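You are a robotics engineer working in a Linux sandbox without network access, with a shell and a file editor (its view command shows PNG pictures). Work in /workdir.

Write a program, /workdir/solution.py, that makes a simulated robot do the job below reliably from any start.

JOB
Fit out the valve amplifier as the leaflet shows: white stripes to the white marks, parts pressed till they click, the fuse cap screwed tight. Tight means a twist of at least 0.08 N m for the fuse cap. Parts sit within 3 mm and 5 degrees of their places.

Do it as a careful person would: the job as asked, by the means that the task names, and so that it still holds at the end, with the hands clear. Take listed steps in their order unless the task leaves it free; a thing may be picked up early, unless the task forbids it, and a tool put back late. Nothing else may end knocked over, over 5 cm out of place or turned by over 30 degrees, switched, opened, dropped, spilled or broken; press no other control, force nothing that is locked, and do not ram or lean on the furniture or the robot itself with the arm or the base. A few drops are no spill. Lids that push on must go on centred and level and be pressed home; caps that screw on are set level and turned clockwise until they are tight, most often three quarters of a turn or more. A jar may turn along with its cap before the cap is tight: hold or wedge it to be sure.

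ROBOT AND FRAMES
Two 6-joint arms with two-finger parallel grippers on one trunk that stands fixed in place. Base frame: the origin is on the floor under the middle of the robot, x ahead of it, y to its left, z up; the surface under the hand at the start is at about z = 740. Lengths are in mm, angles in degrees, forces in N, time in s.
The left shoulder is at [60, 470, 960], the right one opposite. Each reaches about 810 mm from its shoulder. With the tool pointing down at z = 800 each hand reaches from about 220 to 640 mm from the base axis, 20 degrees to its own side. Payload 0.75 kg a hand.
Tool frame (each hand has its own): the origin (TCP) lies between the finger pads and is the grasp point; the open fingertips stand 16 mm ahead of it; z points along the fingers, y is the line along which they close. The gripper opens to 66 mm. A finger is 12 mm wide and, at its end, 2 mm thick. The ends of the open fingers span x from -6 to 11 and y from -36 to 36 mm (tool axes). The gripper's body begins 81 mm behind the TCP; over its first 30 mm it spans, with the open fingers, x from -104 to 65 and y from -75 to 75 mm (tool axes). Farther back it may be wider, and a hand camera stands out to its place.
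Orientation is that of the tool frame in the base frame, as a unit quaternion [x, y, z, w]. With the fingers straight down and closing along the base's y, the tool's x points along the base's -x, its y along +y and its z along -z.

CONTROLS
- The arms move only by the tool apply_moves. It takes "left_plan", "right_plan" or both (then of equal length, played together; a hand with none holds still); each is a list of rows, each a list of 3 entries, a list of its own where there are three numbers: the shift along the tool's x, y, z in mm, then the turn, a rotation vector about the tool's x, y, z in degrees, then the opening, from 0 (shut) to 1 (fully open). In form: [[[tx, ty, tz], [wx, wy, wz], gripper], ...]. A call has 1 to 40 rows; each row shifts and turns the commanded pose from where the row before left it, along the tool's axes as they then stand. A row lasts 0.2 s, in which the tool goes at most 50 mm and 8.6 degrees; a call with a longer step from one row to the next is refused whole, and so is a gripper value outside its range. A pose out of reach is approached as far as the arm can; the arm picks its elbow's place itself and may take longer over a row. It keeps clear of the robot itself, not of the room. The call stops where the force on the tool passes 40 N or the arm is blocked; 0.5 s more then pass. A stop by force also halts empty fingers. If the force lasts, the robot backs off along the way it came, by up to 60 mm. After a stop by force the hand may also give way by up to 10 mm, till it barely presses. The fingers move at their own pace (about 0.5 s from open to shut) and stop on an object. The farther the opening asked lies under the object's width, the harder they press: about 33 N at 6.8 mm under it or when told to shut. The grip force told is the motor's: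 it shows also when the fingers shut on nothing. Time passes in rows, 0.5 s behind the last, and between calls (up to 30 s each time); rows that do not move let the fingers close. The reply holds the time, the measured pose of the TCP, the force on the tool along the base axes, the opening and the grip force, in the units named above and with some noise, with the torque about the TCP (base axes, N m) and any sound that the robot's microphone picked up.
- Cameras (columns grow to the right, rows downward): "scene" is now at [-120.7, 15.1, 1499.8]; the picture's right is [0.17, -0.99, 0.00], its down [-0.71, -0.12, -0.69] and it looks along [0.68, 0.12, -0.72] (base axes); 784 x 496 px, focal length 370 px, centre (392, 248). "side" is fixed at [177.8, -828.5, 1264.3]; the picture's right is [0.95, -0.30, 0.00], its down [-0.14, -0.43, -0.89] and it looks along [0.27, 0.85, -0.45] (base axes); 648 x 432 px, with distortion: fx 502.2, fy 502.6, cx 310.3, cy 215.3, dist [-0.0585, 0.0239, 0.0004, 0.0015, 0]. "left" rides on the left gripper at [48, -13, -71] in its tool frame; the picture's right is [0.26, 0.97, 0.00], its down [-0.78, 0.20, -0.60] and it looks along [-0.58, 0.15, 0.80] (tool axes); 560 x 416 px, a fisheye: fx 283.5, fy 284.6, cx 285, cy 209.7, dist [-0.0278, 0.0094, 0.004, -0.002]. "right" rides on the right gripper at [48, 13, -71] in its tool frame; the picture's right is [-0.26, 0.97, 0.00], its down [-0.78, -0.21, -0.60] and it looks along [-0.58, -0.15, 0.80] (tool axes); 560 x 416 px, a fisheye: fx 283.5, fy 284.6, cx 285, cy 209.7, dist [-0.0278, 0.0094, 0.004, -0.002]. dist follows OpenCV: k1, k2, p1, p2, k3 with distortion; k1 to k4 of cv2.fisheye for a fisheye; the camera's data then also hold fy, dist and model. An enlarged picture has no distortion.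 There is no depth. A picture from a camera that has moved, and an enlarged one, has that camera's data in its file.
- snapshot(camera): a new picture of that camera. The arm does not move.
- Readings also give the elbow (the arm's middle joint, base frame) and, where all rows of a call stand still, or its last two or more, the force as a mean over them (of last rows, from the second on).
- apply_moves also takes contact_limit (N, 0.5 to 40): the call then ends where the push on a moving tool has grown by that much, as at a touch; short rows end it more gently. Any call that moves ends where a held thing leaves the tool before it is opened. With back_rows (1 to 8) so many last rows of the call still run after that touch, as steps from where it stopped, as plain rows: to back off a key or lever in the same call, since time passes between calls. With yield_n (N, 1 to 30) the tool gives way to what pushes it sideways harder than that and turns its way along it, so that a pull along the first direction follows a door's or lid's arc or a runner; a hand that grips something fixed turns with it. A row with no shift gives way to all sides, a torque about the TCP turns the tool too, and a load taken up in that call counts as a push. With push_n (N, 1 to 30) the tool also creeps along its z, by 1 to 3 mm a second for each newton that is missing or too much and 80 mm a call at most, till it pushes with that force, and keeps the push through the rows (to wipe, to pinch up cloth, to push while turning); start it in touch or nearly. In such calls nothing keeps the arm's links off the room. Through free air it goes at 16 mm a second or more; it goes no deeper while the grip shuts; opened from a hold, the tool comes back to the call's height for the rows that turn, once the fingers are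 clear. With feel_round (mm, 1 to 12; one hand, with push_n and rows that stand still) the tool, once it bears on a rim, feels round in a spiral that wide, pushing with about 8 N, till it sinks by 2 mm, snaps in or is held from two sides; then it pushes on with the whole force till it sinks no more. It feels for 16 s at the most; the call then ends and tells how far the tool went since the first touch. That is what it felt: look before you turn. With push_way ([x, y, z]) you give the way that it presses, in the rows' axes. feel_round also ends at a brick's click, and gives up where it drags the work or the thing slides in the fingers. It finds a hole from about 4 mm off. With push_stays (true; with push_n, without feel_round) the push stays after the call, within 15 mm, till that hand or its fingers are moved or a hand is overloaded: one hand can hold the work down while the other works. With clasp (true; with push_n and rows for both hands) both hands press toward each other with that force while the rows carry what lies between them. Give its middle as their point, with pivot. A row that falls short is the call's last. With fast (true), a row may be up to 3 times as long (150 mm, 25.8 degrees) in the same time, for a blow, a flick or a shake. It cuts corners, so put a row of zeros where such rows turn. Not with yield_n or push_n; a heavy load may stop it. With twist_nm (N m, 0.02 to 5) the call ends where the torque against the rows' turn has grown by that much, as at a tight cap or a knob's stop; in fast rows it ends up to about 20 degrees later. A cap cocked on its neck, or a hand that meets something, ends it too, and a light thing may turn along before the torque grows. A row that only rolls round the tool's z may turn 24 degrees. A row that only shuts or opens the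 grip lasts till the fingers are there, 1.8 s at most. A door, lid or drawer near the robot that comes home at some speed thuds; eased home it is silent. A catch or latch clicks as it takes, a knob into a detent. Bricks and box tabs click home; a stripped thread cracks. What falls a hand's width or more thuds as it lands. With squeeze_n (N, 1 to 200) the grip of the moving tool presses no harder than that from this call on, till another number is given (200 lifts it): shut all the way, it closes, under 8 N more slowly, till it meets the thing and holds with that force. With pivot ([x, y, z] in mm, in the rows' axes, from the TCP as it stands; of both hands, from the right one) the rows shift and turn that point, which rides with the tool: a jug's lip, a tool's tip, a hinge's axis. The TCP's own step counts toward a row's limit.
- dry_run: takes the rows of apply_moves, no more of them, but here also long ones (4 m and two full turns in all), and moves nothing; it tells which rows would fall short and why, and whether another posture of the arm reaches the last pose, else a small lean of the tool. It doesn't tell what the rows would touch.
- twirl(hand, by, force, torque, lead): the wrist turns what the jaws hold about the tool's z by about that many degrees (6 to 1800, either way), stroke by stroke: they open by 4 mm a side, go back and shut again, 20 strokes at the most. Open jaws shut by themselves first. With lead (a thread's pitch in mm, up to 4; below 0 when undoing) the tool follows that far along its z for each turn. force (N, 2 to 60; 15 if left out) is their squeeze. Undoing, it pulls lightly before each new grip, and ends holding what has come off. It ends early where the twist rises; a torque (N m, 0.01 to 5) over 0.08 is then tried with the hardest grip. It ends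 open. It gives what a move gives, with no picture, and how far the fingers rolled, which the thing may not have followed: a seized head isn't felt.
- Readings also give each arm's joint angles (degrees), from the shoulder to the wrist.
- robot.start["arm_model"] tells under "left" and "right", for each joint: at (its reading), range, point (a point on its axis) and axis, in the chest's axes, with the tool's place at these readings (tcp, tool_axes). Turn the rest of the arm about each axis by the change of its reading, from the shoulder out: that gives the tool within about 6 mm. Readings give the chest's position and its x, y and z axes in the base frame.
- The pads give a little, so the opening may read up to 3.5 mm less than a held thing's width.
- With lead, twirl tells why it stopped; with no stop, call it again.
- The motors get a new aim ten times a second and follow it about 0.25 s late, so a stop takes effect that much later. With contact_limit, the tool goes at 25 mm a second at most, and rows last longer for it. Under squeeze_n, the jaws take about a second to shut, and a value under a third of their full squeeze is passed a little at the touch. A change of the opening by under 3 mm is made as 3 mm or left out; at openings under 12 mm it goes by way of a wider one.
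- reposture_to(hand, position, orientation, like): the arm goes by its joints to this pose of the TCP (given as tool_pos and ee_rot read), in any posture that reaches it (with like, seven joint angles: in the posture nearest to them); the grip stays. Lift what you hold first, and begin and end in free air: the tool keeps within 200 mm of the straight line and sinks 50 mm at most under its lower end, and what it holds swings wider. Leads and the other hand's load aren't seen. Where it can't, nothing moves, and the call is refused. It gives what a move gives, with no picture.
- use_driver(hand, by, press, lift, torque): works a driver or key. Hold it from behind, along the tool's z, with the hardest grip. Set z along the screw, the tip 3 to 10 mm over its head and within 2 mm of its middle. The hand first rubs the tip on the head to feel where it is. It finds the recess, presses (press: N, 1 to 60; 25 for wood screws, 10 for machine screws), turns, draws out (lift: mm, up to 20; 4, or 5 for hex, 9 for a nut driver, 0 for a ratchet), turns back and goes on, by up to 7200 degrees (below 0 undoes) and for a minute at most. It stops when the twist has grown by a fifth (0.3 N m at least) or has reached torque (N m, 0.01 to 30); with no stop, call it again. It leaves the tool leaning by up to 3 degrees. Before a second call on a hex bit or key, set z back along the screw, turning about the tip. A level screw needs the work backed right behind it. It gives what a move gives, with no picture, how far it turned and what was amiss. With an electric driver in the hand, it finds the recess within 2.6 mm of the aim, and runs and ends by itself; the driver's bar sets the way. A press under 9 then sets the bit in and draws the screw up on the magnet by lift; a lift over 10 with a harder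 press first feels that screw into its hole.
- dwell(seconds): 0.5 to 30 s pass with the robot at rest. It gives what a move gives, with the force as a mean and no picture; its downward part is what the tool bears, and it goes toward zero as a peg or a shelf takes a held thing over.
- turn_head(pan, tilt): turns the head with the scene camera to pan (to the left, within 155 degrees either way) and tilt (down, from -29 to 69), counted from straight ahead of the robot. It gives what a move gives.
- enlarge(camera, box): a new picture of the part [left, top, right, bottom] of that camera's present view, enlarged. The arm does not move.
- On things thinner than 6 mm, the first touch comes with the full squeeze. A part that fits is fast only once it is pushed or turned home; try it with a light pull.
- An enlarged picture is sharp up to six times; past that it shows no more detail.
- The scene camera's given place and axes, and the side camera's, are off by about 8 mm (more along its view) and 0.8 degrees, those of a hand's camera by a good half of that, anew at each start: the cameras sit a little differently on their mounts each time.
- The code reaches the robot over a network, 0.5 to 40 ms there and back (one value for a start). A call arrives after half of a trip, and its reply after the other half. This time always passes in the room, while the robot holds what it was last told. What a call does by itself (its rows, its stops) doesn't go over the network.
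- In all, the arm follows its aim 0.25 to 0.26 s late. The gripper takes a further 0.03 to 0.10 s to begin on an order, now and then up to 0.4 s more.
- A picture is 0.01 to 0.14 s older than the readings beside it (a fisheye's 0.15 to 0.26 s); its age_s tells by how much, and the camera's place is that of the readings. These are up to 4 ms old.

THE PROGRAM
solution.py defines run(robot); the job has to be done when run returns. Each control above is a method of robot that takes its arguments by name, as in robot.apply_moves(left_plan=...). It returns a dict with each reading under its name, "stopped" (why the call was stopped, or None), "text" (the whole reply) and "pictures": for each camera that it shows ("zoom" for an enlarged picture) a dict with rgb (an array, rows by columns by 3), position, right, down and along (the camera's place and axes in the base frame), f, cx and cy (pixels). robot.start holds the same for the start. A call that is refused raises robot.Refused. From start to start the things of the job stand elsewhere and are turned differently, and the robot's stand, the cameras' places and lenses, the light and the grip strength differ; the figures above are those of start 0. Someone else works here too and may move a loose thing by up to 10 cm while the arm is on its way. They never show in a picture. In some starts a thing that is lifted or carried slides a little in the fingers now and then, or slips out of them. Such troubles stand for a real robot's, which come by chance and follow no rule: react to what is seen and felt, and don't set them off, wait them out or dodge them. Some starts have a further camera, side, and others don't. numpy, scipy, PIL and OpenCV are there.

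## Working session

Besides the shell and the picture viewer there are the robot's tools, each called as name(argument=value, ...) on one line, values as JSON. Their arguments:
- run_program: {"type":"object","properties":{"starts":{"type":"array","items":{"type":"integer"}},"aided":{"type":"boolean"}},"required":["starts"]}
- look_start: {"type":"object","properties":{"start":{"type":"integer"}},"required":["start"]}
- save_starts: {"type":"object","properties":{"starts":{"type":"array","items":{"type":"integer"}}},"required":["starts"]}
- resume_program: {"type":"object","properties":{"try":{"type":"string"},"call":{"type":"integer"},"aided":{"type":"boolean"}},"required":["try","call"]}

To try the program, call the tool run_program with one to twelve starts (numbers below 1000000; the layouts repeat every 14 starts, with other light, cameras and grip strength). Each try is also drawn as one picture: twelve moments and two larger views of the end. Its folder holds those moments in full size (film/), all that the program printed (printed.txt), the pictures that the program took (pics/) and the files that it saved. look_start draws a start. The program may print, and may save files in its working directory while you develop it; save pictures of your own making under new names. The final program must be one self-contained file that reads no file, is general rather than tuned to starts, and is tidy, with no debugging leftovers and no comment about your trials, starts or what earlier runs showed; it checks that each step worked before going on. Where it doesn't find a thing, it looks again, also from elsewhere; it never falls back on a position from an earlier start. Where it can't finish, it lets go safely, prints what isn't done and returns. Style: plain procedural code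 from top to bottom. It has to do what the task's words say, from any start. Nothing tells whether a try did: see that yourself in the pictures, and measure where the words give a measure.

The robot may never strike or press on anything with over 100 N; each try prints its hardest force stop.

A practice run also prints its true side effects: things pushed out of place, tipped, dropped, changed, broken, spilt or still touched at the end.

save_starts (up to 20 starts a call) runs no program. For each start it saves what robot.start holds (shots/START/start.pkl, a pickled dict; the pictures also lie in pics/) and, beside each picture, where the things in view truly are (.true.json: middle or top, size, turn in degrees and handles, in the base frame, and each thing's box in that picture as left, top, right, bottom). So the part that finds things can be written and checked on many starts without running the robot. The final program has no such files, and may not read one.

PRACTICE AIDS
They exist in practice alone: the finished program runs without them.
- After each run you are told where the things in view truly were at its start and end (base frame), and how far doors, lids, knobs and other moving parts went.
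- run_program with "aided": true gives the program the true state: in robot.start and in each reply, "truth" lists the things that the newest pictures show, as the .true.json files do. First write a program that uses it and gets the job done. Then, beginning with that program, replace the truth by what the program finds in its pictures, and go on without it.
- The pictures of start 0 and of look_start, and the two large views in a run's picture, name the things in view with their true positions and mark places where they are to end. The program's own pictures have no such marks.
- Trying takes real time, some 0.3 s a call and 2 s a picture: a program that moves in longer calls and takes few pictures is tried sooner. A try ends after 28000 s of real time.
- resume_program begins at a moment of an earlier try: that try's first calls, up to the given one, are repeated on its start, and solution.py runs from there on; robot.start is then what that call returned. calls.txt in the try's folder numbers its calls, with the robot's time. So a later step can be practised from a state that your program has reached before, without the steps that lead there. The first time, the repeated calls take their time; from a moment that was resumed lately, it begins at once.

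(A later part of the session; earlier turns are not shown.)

```bash
cd /workdir; cat src/35_hand.py src/40_move.py src/45_look.py
```

```text
# ---------------------------------------------------------------------------------------------
# The hand, in the tool frame
# ---------------------------------------------------------------------------------------------
MOUNT = {"left": turned([-31.14, -23.95, 72.41], [48, -12.7, -71]),
         "right": turned([-25.69, -33.34, 100.74], [48, 12.7, -71])}
FINGER = np.array([(16.5, -1, 9, 0, 1.5), (0, -6.8, 12.5, 1.5, 7), (-26, -16, 18, 4, 17.5),
                   (-42, -22, 25, 4, 26), (-72, -26, 26, 3, 26)])           # z, x from, x to, y from, y to
PAD_X = 3.5
PALM = {hand: [block((-24, 24), (-75, 75), (-96, -72)), block((-28, 25), (-21, 21), (-135, -96)),
               block((-108, -28), (-23, 23), (-138, -96)), drum(35, -200, -135),
               block((40, 66), (SIDE[hand] * 13 - 13, SIDE[hand] * 13 + 13), (-90, -64))] for hand in HANDS}
FINGER_SOLIDS = {s: hull([(x, s * y, row[0]) for row in FINGER for x in row[1:3] for y in row[3:]]) for s in (-1, 1)}


def finger_solids(width):
    return [placed(shift(y=s * width / 2), [solid])[0] for s, solid in FINGER_SOLIDS.items()]


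def finger_edges(width):
    """The fingers' outlines as the hand's own camera sees them."""
    rows = []
    for s in (-1, 1):
        edges = [((9.45, 1.5, 14), (14.6, 11, -10), (0, 1, 1), 1)]
        if width > 18:
            edges += [((-1.9, 0.16, 14), (-15.85, 3.9, -26), (-1, -0.3, 0), 1),
                      ((-1, 0.25, 16.1), (7, -0.45, 17.2), (0, -1, 1), 2)]
        for a, b, bright, weight in edges:
            a, b = (np.array([a, b]) + [0, width / 2, 0]) * [1, s, 1]
            rows.append(line_edge(a, b, np.multiply(bright, [1, s, 1]), weight, 1.5))
    return np.vstack(rows)


# ---------------------------------------------------------------------------------------------
# Moving. Joint angles and poses are true ones (readings plus the calibrated offsets); the
# motors' aims run ahead of them by what friction, sag and a wanted push take up.
# ---------------------------------------------------------------------------------------------
state, world = Record(), Record()
arms = {}


class Trouble(Exception):
    """A step did not work."""


def note(reply):
    """Keep what a reply tells about the arms."""
    state.reading = reply
    state.heard += [line for line in reply["text"].splitlines() if line.startswith("sound")]
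    for hand, arm in arms.items():
        q = np.delete(np.array(reply[hand + "_joint angles"], float), 2)
        miss = reply[hand + "_tool_pos"] - forward(hand, q)[:3, 3]
        slopes = np.radians(1000 * jacobian(hand, q)[:, :3])
        arm.motors = q + slopes @ np.linalg.solve(slopes.T @ slopes + 4 * np.eye(3), miss)
        arm.width = reply[hand + "_gripper_width"]
    return reply


def true_joints(hand, motors, offsets):
    load = shoulder_load(hand, motors)
    return motors + offsets[:6] + [0, offsets[6] * (load - 6), 0, 0, 0, 0]


def joints(hand):
    return true_joints(hand, arms[hand].motors, arms[hand].offsets)


def tool(hand):
    return forward(hand, joints(hand))


def reset_aim(hand):
    """Set the motors' aim, which a stop leaves unknown, to where the arm stands."""
    arm = arms[hand]
    arm.aim, arm.way = forward(hand, arm.motors + lead(hand, arm.motors, 0)), np.zeros(6)
    note(state.robot.reposture_to(hand=hand, position=arm.aim[:3, 3].tolist(),
                                  orientation=Rotation.from_matrix(arm.aim[:3, :3]).as_quat().tolist(),
                                  like=np.insert(arm.motors, 2, 0).tolist()))


def rows_to(arm, aim):
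    """Rows from the arm's present aim to a new one, rounded as the robot rounds them."""
    start, rows = arm.aim, []
    step = inv(start) @ aim
    count = int(max(norm(step[:3, 3]) / 49, norm(turn_of(step)) / 8.5)) + 1
    for i in range(count):
        step = inv(arm.aim) @ between(start, aim, (i + 1) / count)
        slide, turn = np.round(step[:3, 3], 1), np.round(turn_of(step), 2)
        arm.aim = arm.aim @ turned(turn, slide)
        rows.append([slide.tolist(), turn.tolist(), arm.opening / OPENING])
    return rows


def rows_along(hand, path, pushes=None):
    """Rows that take the joints along the path; pushes (rows of N m) are for the motors to add."""
    arm, rows = arms[hand], []
    last = joints(hand)
    for i, q in enumerate(path):
        arm.way = np.where(np.abs(q - last) > 0.02, np.sign(q - last), arm.way)
        motors = 2 * q - true_joints(hand, q, arm.offsets)
        motors += lead(hand, motors, arm.way) + arm.trim[(arm.way > 0).astype(int), range(6)]
        if pushes is not None:
            motors += pushes[i] / STIFFNESS
        rows += rows_to(arm, forward(hand, np.clip(motors, LOWEST + 1, HIGHEST - 1)))
        last = q
    return rows


def play(plans, rest=1, **options):
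    """Send the hands' rows, with so many rows of rest behind them."""
    length = max(len(rows) for rows in plans.values()) + rest
    for hand, rows in plans.items():
        rows += [[[0, 0, 0], [0, 0, 0], arms[hand].opening / OPENING]] * (length - len(rows))
    for first in range(0, length, 40):
        reply = note(state.robot.apply_moves(**{hand + "_plan": rows[first:first + 40]
                                                for hand, rows in plans.items()}, **options))
        if reply["stopped"]:
            for hand in plans:
                reset_aim(hand)
            raise Trouble(f"a move was stopped ({reply['stopped']})")


def follow(paths, rest=1):
    """Move through free air along the hands' paths, and learn from where the joints come to rest."""
    before = {hand: joints(hand) for hand in paths}
    play({hand: rows_along(hand, path) for hand, path in paths.items()}, rest)
    for hand, path in paths.items():
        arm, short = arms[hand], path[-1] - joints(hand)
        moved = np.abs(path[-1] - before[hand]) > 0.03
        if rest and np.abs(short).max() < 2.5:
            arm.trim *= 1 if np.abs(path[-1] - before[hand]).max() < 15 else 0.6
            arm.trim[(arm.way > 0).astype(int), range(6)] += 0.5 * short * moved
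            arm.trim = np.clip(arm.trim, -0.8, 0.8)


def paced(hand, corners, speed=40., spin=7.5):
    """Joint angles, one a row, along straight pieces in joint space, easing off at the end."""
    fine = np.vstack([np.linspace(a, b, int(np.abs(b - a).max() / 3) + 2)[:-1]
                      for a, b in zip(corners, corners[1:])] + [corners[-1]])
    poses = [forward(hand, q) for q in fine]
    steps = [inv(a) @ b for a, b in zip(poses, poses[1:])]
    rows = np.cumsum([0] + [max(norm(s[:3, 3]) / speed, norm(turn_of(s)) / spin, 1e-6) for s in steps])
    marks = np.linspace(0, rows[-1], int(rows[-1]) + 2)[1:]
    if rows[-1] > 2:
        marks = np.r_[0.4, np.linspace(0.4, rows[-1] - 0.3, int(rows[-1]) + 1)[1:], rows[-1]]
    return np.column_stack([np.interp(marks, rows, fine[:, j]) for j in range(6)])


def line(hand, A, B, step):
    """Joint angles along the straight way of the tool from A to B."""
    count = int(max(norm(B[:3, 3] - A[:3, 3]) / step, norm(turn_of(inv(A) @ B)) / 6)) + 1
    path = posture(hand, np.array([between(A, B, (i + 1) / count) for i in range(count)]), 0.5)
    if np.isnan(path).any() or np.abs(np.diff(path, axis=0)).max(initial=0) > 60:
        raise Trouble("a place is out of reach")
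    return path


def straight(hand, T, step=12., rest=1):
    """Move the tool straight to T, by so many millimetres a row."""
    follow({hand: line(hand, tool(hand), T, step)}, rest)


def settle_at(hand, T, point=(0, 0, 0), within=0.8, tries=5):
    """Correct the tool's pose till a point of it is that near its place."""
    for _ in range(tries):
        now = tool(hand)
        if norm(carry(now, point) - carry(T, point)) < within and norm(turn_of(inv(now) @ T)) < 1:
            break
        straight(hand, T)


def grip(hand, opening, **options):
    arms[hand].opening = float(np.clip(opening, 0, OPENING))
    play({hand: []}, 1, **options)
    return arms[hand].width


# ---------------------------------------------------------------------------------------------
# Looking, and calibrating the arms and cameras on the chassis and the fingers
# ---------------------------------------------------------------------------------------------
def told_pose(picture):
    u, _, vt = np.linalg.svd(np.column_stack([picture["right"], picture["down"], picture["along"]]))
    return frame(picture["position"], u @ vt)


def camera_pose(camera):
    return state.head if camera == "scene" else tool(camera) @ arms[camera].mount


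def hand_solids(hand, T, width):
    return placed(T, PALM[hand] + finger_solids(width))


def look(camera, points):
    """An enlarged picture that takes in the points."""
    lens = state.lenses[camera]
    q = carry(inv(camera_pose(camera)), points)
    if camera == "scene":
        flat = q[:, :2] / np.maximum(q[:, 2:], 1)
    else:
        off_axis = np.arctan2(norm(q[:, :2], axis=1), q[:, 2])[:, None]
        flat = unit(q[:, :2]) * off_axis * (1 + lens["dist"][0] * off_axis ** 2)
    size = np.array(lens["rgb"].shape[1::-1])
    pixels = np.clip(flat * lens["f"] + [lens["cx"], lens["cy"]], 0, size)
    shape = size if camera == "scene" else np.array([400, 400])
    half = shape / 2 * np.clip((np.ptp(pixels, axis=0) / shape).max(), 1 / 6, 1)
    middle = np.clip((pixels.min(0) + pixels.max(0)) / 2, half, size - half)
    box = np.round(np.r_[middle - half, middle + half]).astype(int).tolist()
    view = view_of(state.robot.enlarge(camera=camera, box=box)["pictures"]["zoom"], camera_pose(camera))
    for hand, arm in arms.items():
        solids = hand_solids(hand, tool(hand), arm.width)
        view.covers += solids[-2:] if hand == camera else solids + forearm_solids(hand, joints(hand))
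    return view


def forearm_solids(hand, q):
    frames = links(hand, q)
    return placed(frames[2] @ ry(90), [FOREARM_SOLID]) + placed(frames[1], [UPPER_ARM_SOLID])


FOREARM_SOLID, UPPER_ARM_SOLID = drum(38, -30, FOREARM + 30), drum(45, 0, UPPER_ARM)


def ball(centre, radius):
    return centre + radius * np.vstack([np.eye(3), -np.eye(3)])


def camera_sighting(view, outline, T, slide, swing, tries):
    """The camera's pose in the frame of a known thing that is about at T, with weights for it."""
    scale = np.array([slide] * 3 + [swing] * 3)
    found = fit([view], outline, T, freedom(view.camera, scale[:3], scale[3:]), tries)
    again = fit([view], outline, found.pose, freedom(view.camera, 3 * scale[:3], 3 * scale[3:]), 0)
    doubt = again.spread * np.outer(3 * scale, 3 * scale) + np.diag([0.3] * 3 + [0.08] * 3) ** 2
    return Record(camera=inv(again.pose) @ view.camera, score=again.score, support=again.support,
                  weights=np.linalg.cholesky(np.linalg.inv(doubt)).T)


def solve_calibration():
    """The joints' offsets, the cameras' mounts and the chassis' place that agree best with the sightings."""
    spread = np.r_[np.tile([1.2, 1, 1, 3, 2.5, 2.5, 0.06, 3.5, 3.5, 6, 0.45, 0.45, 0.45], 2), 30, 30, 5]

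    def unpack(x):
        x = x * spread
        mounts = {hand: MOUNT[hand] @ turned(x[13 * i + 10:13 * i + 13], x[13 * i + 7:13 * i + 10])
                  for i, hand in enumerate(HANDS)}
        return dict(zip(HANDS, (x[:7], x[13:20]))), mounts, state.first_chassis @ turned([0, 0, x[28]], [*x[26:28], 0])

    def misfit(x):
        offsets, mounts, chassis = unpack(x)
        rows = [x]
        for hand, motors, seen in state.sightings:
            camera = mounts[hand]
            if motors is not None:
                camera = inv(chassis) @ forward(hand, true_joints(hand, motors, offsets[hand])) @ camera
            miss = inv(seen.camera) @ camera
            rows.append(seen.weights @ np.r_[miss[:3, 3], turn_of(miss)])
        return np.concatenate(rows)

    result = least_squares(misfit, state.calibration, loss="soft_l1", f_scale=2, ftol=1e-4)
    state.calibration = result.x
    offsets, mounts, world.chassis = unpack(result.x)
    for hand, arm in arms.items():
        arm.offsets, arm.mount = offsets[hand], mounts[hand]
    return norm(result.fun[len(spread):].reshape(-1, 6), axis=1)
```

```bash
cd /workdir; cat src/50_find.py src/55_room.py
```

```text
# ---------------------------------------------------------------------------------------------
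# Finding the parts
# ---------------------------------------------------------------------------------------------
def plan_view(views, low, high, scale=4 / 3):
    """Pictures taken from one place, joined and redrawn as a camera there sees the table that looks
    straight down; low and high are the corners (x, y) and scale the pixels to a millimetre."""
    eye = views[0].camera[:3, 3]
    size = np.round((np.array(high) - low) * scale).astype(int)
    picture = {"f": scale * (eye[2] - LYING), "cx": (eye[0] - low[0]) * scale, "cy": (high[1] - eye[1]) * scale}
    grid = np.stack(np.meshgrid(low[0] + (np.arange(size[0]) + 0.5) / scale,
                                high[1] - (np.arange(size[1]) + 0.5) / scale, [LYING]), -1)[:, :, 0]
    total, weights = np.zeros(grid.shape, np.float32), np.zeros(grid.shape[:2], np.float32)
    for view in views:
        pixels = project(view, grid)
        weight = np.clip(np.minimum(pixels, view.size - pixels).min(-1) / 20, 1e-4, 1)
        total += sample(view.raw, pixels) * weight[..., None]
        weights += weight
    plan = view_of({**picture, "rgb": total / weights[..., None]}, frame(eye) @ rx(180))
    plan.free = (weights > 0.05).astype(np.float32)
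    cover_up(plan, views[0].covers)
    return plan


def cover_up(plan, solids):
    """Leave the solids' places in a plan view, with their edges, out of the search."""
    for solid in solids:
        if (solid.points[:, 2] < plan.camera[2, 3] - 20).all():
            corners = cv2.convexHull(np.round(project(plan, solid.points)).astype(np.int32))
            cv2.fillConvexPoly(plan.free, corners, 0)
            cv2.polylines(plan.free, [corners], True, 0, 4)


def soft(value, zero, one):
    return np.clip((value - zero) / (one - zero), 0, 1)


def disc(radius):
    return cv2.getStructuringElement(cv2.MORPH_ELLIPSE, (2 * radius + 1, 2 * radius + 1))


def colours(view):
    """For each colour that the parts have, how much (0 to 1) each pixel is of it."""
    if "colours" not in view.maps:
        r, g, b = np.log(view.rgb + 8).transpose(2, 0, 1)
        light = view.rgb.mean(2) / np.percentile(view.rgb[::4, ::4].mean(2), 60)
        green, blue = soft(g - np.maximum(r, b), 0.06, 0.2), soft(b - np.maximum(r, g), 0.25, 0.5)
        plain = soft(np.maximum(np.maximum(r, g), b) - np.minimum(np.minimum(r, g), b), 0.45, 0.28)
        grey = plain * (1 - green)
        smooth = cv2.GaussianBlur(g, (0, 0), 2)
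        shaded = soft(np.hypot(*np.gradient(smooth)), 0.002, 0.007)
        view.maps["colours"] = {
            "blue": blue, "yellow": soft(np.minimum(r, g) - b, 0.6, 0.9) * soft(r - g, 0.55, 0.4),
            "rust": soft(r - g, 0.35, 0.6) * soft(g - b, 0, 0.18), "dark": soft(light, 0.68, 0.45) * grey,
            "grey": grey * soft(light, 0.4, 0.6), "glass": plain * soft(light, 1, 0.8) * soft(light, 0.25, 0.4),
            "shaded": cv2.blur(shaded, (5, 5)), "pale": grey * soft(light, 1.2, 1.45), "green": green,
            "mark": cv2.dilate(soft(cv2.morphologyEx(b, cv2.MORPH_TOPHAT, disc(3)), 0.15, 0.35) * plain, disc(9))}
    return view.maps["colours"]


def paint_points(kind, T, eye):
    """For each of the part's colours, points in its middle that should show it."""
    across = unit(np.cross(T[:3, 2], eye - T[:3, 3]))
    return [(colour, np.array([T[:3, 3] + z * T[:3, 2] + s * half * across
                               for z in np.linspace(z0, z1, 5) for s in (-1, 0, 1)]))
            for colour, z0, z1, half in kind.paint]


def paint_score(plan, kind, T):
    score = 1
    for colour, points in paint_points(kind, T, plan.camera[:3, 3]):
        pixels = project(plan, points)
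        seen = inside(plan, pixels) * sample(plan.free, pixels)
        score *= 0.1 + 0.9 * (sample(colours(plan)[colour], pixels) @ seen) / max(seen.sum(), 5)
    return score ** (1 / len(kind.paint))


def resting(kind, stance, x, y, yaw):
    """The pose of a part whose middle is over x, y."""
    if stance == "lying":
        return shift(x, y, MAT + 0.95 * kind.radius) @ rz(yaw) @ ry(90) @ shift(z=-kind.height / 2)
    return shift(x, y, MAT + 1.15 * kind.pins) @ rz(yaw)


def slid_sum(layers, cells, weights, rows, columns, border):
    """The weighted sum of the layers' values at the cells, for every shift in rows and columns."""
    total = np.zeros((len(rows), len(columns)), np.float32)
    for layer, (i, j), weight in zip(layers, np.clip(cells, -border, border) + border, weights):
        total += weight * layer[rows[0] + j:rows[-1] + 1 + j, columns[0] + i:columns[-1] + 1 + i]
    return total


def rough_places(plan, kind, stance, count, cell=4, border=60):
    """The likeliest poses of a part in a plan view, by sliding its outline and colours over it."""
    eye = plan.camera[:3, 3]
    shrink = lambda image: np.pad(cv2.blur(image, (cell, cell))[cell // 2::cell, cell // 2::cell], border)
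    free = shrink(plan.free)
    edges = np.pad(edge_maps(plan, cell), [(0, 0)] + [(border - 1, border - 1)] * 2) * free + 0.1 * (1 - free)
    paints = {colour: shrink(colours(plan)[colour] * plan.free) for colour, *_ in kind.paint}
    height, width = np.array(edges.shape[1:]) - 2 * border
    blocks = lambda n: np.array_split(np.arange(n), int(n * cell / (0.22 * plan.f)) + 1)
    yaws = range(0, 360, 10) if stance == "lying" else range(0, 180, 10) if kind is COVER else [0]
    score = np.zeros((len(yaws), height, width), np.float32)
    whole = Record(**{**vars(plan), "free": None, "size": plan.size + 2000, "centre": plan.centre + 1000})
    level = carry(resting(kind, stance, 0, 0, 0), Z * kind.height / 2)[2]
    for rows, columns in itertools.product(blocks(height), blocks(width)):
        pixel = np.array([columns.mean(), rows.mean()]) * cell + cell // 2
        around = np.s_[rows[0] + border - 15:rows[-1] + border + 15, columns[0] + border - 15:columns[-1] + border + 15]
        if any((layer[around] > 0.4).sum() < 3 for layer in paints.values()):
            continue
        for k, yaw in enumerate(yaws):
            T = resting(kind, stance, *on_level(plan, pixel, level)[:2], yaw)
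            to_cells = lambda pixels: np.round((pixels - pixel) / cell).astype(int)
            traced = trace(whole, kind.outline, T, np.zeros((1, 6)))
            edge = slid_sum([edges[i] for i in edge_layers(traced)], to_cells(traced.pixels - 1000),
                            traced.weight / traced.weight.sum(), rows, columns, border)
            for colour, points in paint_points(kind, T, eye):
                edge = edge * (0.1 + slid_sum([paints[colour]] * 15, to_cells(project(plan, points)), [0.06] * 15,
                                              rows, columns, border)) ** (1 / len(kind.paint))
            score[k, rows[0]:rows[-1] + 1, columns[0]:columns[-1] + 1] = edge
    places = []
    for _ in range(count):
        k, j, i = np.unravel_index(score.argmax(), score.shape)
        if score[k, j, i] > 0.02:
            x, y, _ = on_level(plan, np.array([i, j]) * cell + cell // 2, level)
            places.append(resting(kind, stance, x, y, yaws[k]))
        score[np.arange(k - 3, k + 4) % len(yaws), max(j - 4, 0):j + 5, max(i - 4, 0):i + 5] = -1
    return places


def middle_of(kind, T):
    return carry(T, Z * kind.height / 2)


def leeway(kind, stance, T, slide, rise, swing=7):
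    """How a part at rest may differ from the pose T."""
    middle = middle_of(kind, T)
    if stance == "lying":
        return freedom(frame(middle) @ rz(heading(T[:3, 2])), (slide, slide, rise), (0, 6, swing))
    lean = 5 if kind.pins or kind is FUSE else 0
    return freedom(frame(middle), (slide, slide, rise), (lean, lean, swing * (kind is COVER)))


def floor_under(point):
    return MAT if any((np.abs(carry(inv(T), point)[:2]) < (160, 140)).all() for T in world.trays) else TABLE


def matched(plan, kind, stance, T, tries=0):
    """The part as it fits the plan view near T, with a score of 0 to 1."""
    eye = plan.camera[:3, 3]
    ray = middle_of(kind, T) - eye
    T = shift(*ray * (floor_under(middle_of(kind, T)) - MAT) / ray[2]) @ T
    found = fit([plan], kind.outline, T, leeway(kind, stance, T, 4, 2.5 if stance == "lying" else 1.2), tries)
    whole = kind.outline(carry(inv(found.pose), eye))[:, 9].sum()
    score = min(found.score, found.support / (0.6 * whole)) * paint_score(plan, kind, found.pose)
    return Record(kind=kind, stance=stance, pose=found.pose, score=score)


def solids_of(part):
    return placed(part.pose, part.kind.solids)


def overlaps(part, others):
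    axis = carry(part.pose, np.outer(np.linspace(0.15, 0.85, 6) * part.kind.height, Z))
    return any(depth_outside(solids_of(other)[0], axis).min() < 0.3 * part.kind.radius for other in others)


def candidates(plan, kind, count):
    """Parts of a kind that the plan view may show, the likeliest first."""
    found = []
    for stance in ("lying", "standing") if kind in LONG else ("standing",):
        places = rough_places(plan, kind, stance, count)
        if stance == "standing" and kind.pins:
            places = [T for T in places if norm(world.stands[0][:, :2] - T[:2, 3], axis=1).min() < 25]
        if kind is FUSE:
            places = [resting(kind, stance, *world.stands[1][0, :2], 0)]
        quick = sorted([(matched(plan, kind, stance, T), T) for T in places], key=lambda pair: -pair[0].score)
        found += [part for part, _ in quick]
        found += [matched(plan, kind, stance, T, 4) for part, T in quick[:count // 2] if part.score > 0.1]
    return sorted(found, key=lambda part: -part.score)


def find_trays(plan):
    """The two trays and their ring stands."""
    mat = cv2.morphologyEx((colours(plan)["green"] > 0.5).astype(np.uint8), cv2.MORPH_OPEN, disc(3))
    points = on_level(plan, np.argwhere(mat)[::7, ::-1], MAT)
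    world.trays, world.stands, world.tray_solids = [], [], []
    for side, stands in ((1, STANDS), (-1, FUSE_STAND)):
        own = points[side * (points[:, 1] - state.first_chassis[1, 3]) > 0, :2]
        own = own[norm(own - np.median(own, axis=0), axis=1) < 260]
        (x, y), (length, width), turn = cv2.minAreaRect(own.astype(np.float32))
        edges = tray_edges(stands)
        guesses = [shift(x, y, MAT) @ rz(turn + 90 * (length < width) + flip) for flip in (0, 180)]
        found = [fit([plan], lambda eye: edges, T, freedom(T, (6, 6, 0), (0, 0, 2))) for T in guesses]
        T = max(found, key=lambda f: f.support).pose
        world.trays.append(T)
        world.stands.append(carry(T, [(x, y, 0) for x, y, *_ in stands]))
        solids = placed(T, TRAY_SOLIDS + [drum(r, 0, h, (x, y)) for x, y, r, _, h in stands])
        world.tray_solids += solids
        cover_up(plan, solids[1:5] + solids[5:] * (stands is STANDS))


def find_parts(plan, wanted):
    """The loose parts (so many of each kind) in a plan view."""
    parts = []
    for kind in SEARCH_ORDER:
        own = []
        for part in candidates(plan, kind, 6 + 3 * wanted.count(kind)) if kind in wanted else []:
            if len(own) < wanted.count(kind) and part.score > 0.2 and not overlaps(part, parts + own):
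                own.append(part)
        cover_up(plan, [solids_of(part)[0] for part in own])
        parts += own
    return parts


# ---------------------------------------------------------------------------------------------
# Keeping clear. What is on the table is a map of heights, also kept grown by several margins.
# ---------------------------------------------------------------------------------------------
MAP_CORNER, MAP_SIZE = np.array([100, -700]), np.array([850, 1450])
MARGINS = (0, 1, 2, 3, 5, 8, 12, 20)
PALM_POINTS = {hand: np.vstack([skin(hull(s.points + 5 * np.sign(s.points - s.middle)), 20) for s in PALM[hand]])
               for hand in HANDS}
FINGER_POINTS = np.array([(x, y, z) for z in (16.5, 13, 9, 4, -2, -9, -17, -26, -36, -48, -60)
                          for sizes in [[np.interp(-z, -FINGER[:, 0], column) for column in FINGER.T]]
                          for x in np.linspace(*sizes[1:3], 3) for y in sizes[3:]])
HOME = {hand: posture(hand, shift(270, -SIDE[hand] * 500, 1030) @ rz(SIDE[hand] * 10) @ DOWN) for hand in HANDS}


def chassis_solids():
    return placed(world.chassis, CHASSIS_SOLIDS + [solid for part in world.fitted for solid in solids_of(part)])


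def map_room(leave_out=None):
    """Draw the maps of heights anew, without one loose part."""
    top = np.full(MAP_SIZE, TABLE, np.float32)
    loose = [solid for part in world.loose if part is not leave_out for solid in solids_of(part)]
    for solid in chassis_solids() + world.tray_solids + world.backdrop + loose:
        low, high = (np.clip(corner[:2] - MAP_CORNER + extra, 0, MAP_SIZE).astype(int)
                     for corner, extra in ((solid.points.min(0), 0), (solid.points.max(0), 2)))
        x, y = (np.arange(low[i], high[i]) + MAP_CORNER[i] for i in (0, 1))
        a, b, c, d = solid.planes.T
        c = np.where(np.abs(c) < 1e-6, 1e-6, c)
        levels = -(x[:, None, None] * a + y[:, None] * b + d) / c
        above, below = levels[..., c > 0].min(-1), levels[..., c < 0].max(-1)
        patch = top[low[0]:high[0], low[1]:high[1]]
        patch[:] = np.maximum(patch, np.where(above >= below, above, 0))
    world.heights = [top]
    for margin in range(1, MARGINS[-1] + 1):
        top = cv2.dilate(top, disc(1) if margin % 2 else np.ones((3, 3), np.uint8)) + np.float32(0.4)
        world.heights += [top] if margin in MARGINS else []


def clearance(points):
    """For each set of points, the widest margin that it keeps, or minus how deep it sinks in."""
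    cells = np.clip(np.round(points[..., :2] - MAP_CORNER).astype(int), 0, MAP_SIZE - 1)
    cells, z = cells[..., 0] * MAP_SIZE[1] + cells[..., 1], points[..., 2]
    room = np.minimum((z - world.heights[0].ravel()[cells]).min(-1), 0)
    for margin, heights in zip(MARGINS[1:], world.heights[1:]):
        free = room >= 0
        room[free] = np.where((z[free] > heights.ravel()[cells[free]]).all(-1), margin, room[free])
    return room


def crowding(room):
    """The cost of so small a clearance."""
    return np.interp(room, [-12, -4, 0, 1, 2, 3, 5, 8], [60, 16, 5, 3, 1.8, 1, 0.3, 0])


def hand_points(hand, width):
    finger = FINGER_POINTS + [0, width / 2, 0]
    return np.vstack([finger, finger * [1, -1, 1], PALM_POINTS[hand]])


def arm_points(hand, q, width, load=None):
    """Points of the hand, of what it holds and round the forearm."""
    frames = links(hand, q)
    points = [carry(frames[-1], hand_points(hand, width)), carry(frames[2] @ ry(90), FOREARM_POINTS)]
    return np.vstack(points + ([carry(frames[-1] @ load.pose, load.kind.points)] if load else []))


FOREARM_POINTS = np.vstack([ring_points(42, z, 8) for z in range(0, 340, 30)])


def arm_solids(hand, q, width, load=None):
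    T = forward(hand, q)
    return hand_solids(hand, T, width) + forearm_solids(hand, q) + (placed(T, solids_of(load)) if load else [])


def way_is_free(hand, corners):
    """Whether the arm keeps clear of the table's things, the trunk and the other arm along the way."""
    arm, other = arms[hand], arms[OTHER[hand]]
    path = np.vstack([corners[0], paced(hand, corners, 20, 5)])
    points = np.array([arm_points(hand, q, arm.width, arm.load) for q in path])
    travelled = np.r_[0, np.cumsum(norm(np.diff(points[:, :len(FINGER_POINTS)], axis=0), axis=2).max(1))]
    away = np.array([travelled, travelled[-1] - travelled])
    room = clearance(points)
    apart = gap(points[:, ::2], arm_solids(OTHER[hand], joints(OTHER[hand]), other.width, other.load))
    for kept, wanted in ((room, 20), (apart, 35)):
        if (kept < np.minimum((kept[[0, -1], None] + 0.1 * away - 4).min(0), wanted)).any():
            return False
    return not ((points[..., 0] < 130) & (np.abs(points[..., 1]) < 400)).any()


def raised(hand, q, height):
    """The posture with the tool so much higher, and nearer to the shoulder if need be."""
    T = shift(z=height) @ forward(hand, q)
    inward = unit((SHOULDER[hand] - T[:3, 3]) * [1, 1, 0])
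    found = posture(hand, np.array([shift(*inward * d) @ T for d in range(0, 100, 10)]))
    return next((p for p in found if np.abs(p - q).max() < 70), q)


def travel(hand, goal, rest=1):
    """Take the arm to a posture by a free way."""
    start = joints(hand)
    ways = [[raised(hand, start, a), raised(hand, goal, b)] for a, b in
            ((0, 0), (50, 0), (0, 50), (60, 60), (120, 50), (50, 120), (130, 130), (200, 200))]
    ways += [[raised(hand, start, a), HOME[hand], raised(hand, goal, a)] for a in (0, 70, 150)]
    chance = np.random.default_rng(0)
    for height in np.tile([0, 70, 140], 25):
        via = (start + goal) / 2 + chance.normal(size=6) * [25, 20, 20, 35, 20, 50]
        via = np.clip(via, LOWEST + [9, 9, 30, 9, 14, 9], HIGHEST - 9)
        ways.append([raised(hand, start, height), via, raised(hand, goal, height)])
    for way in ways:
        if way_is_free(hand, [start, *way, goal]):
            return follow({hand: paced(hand, [start, *way, goal])}, rest)
    raise Trouble("there is no free way for the arm")


def park(*hands):
    for hand in hands:
        if np.abs(joints(hand) - HOME[hand]).max() > 5:
            travel(hand, HOME[hand])
```

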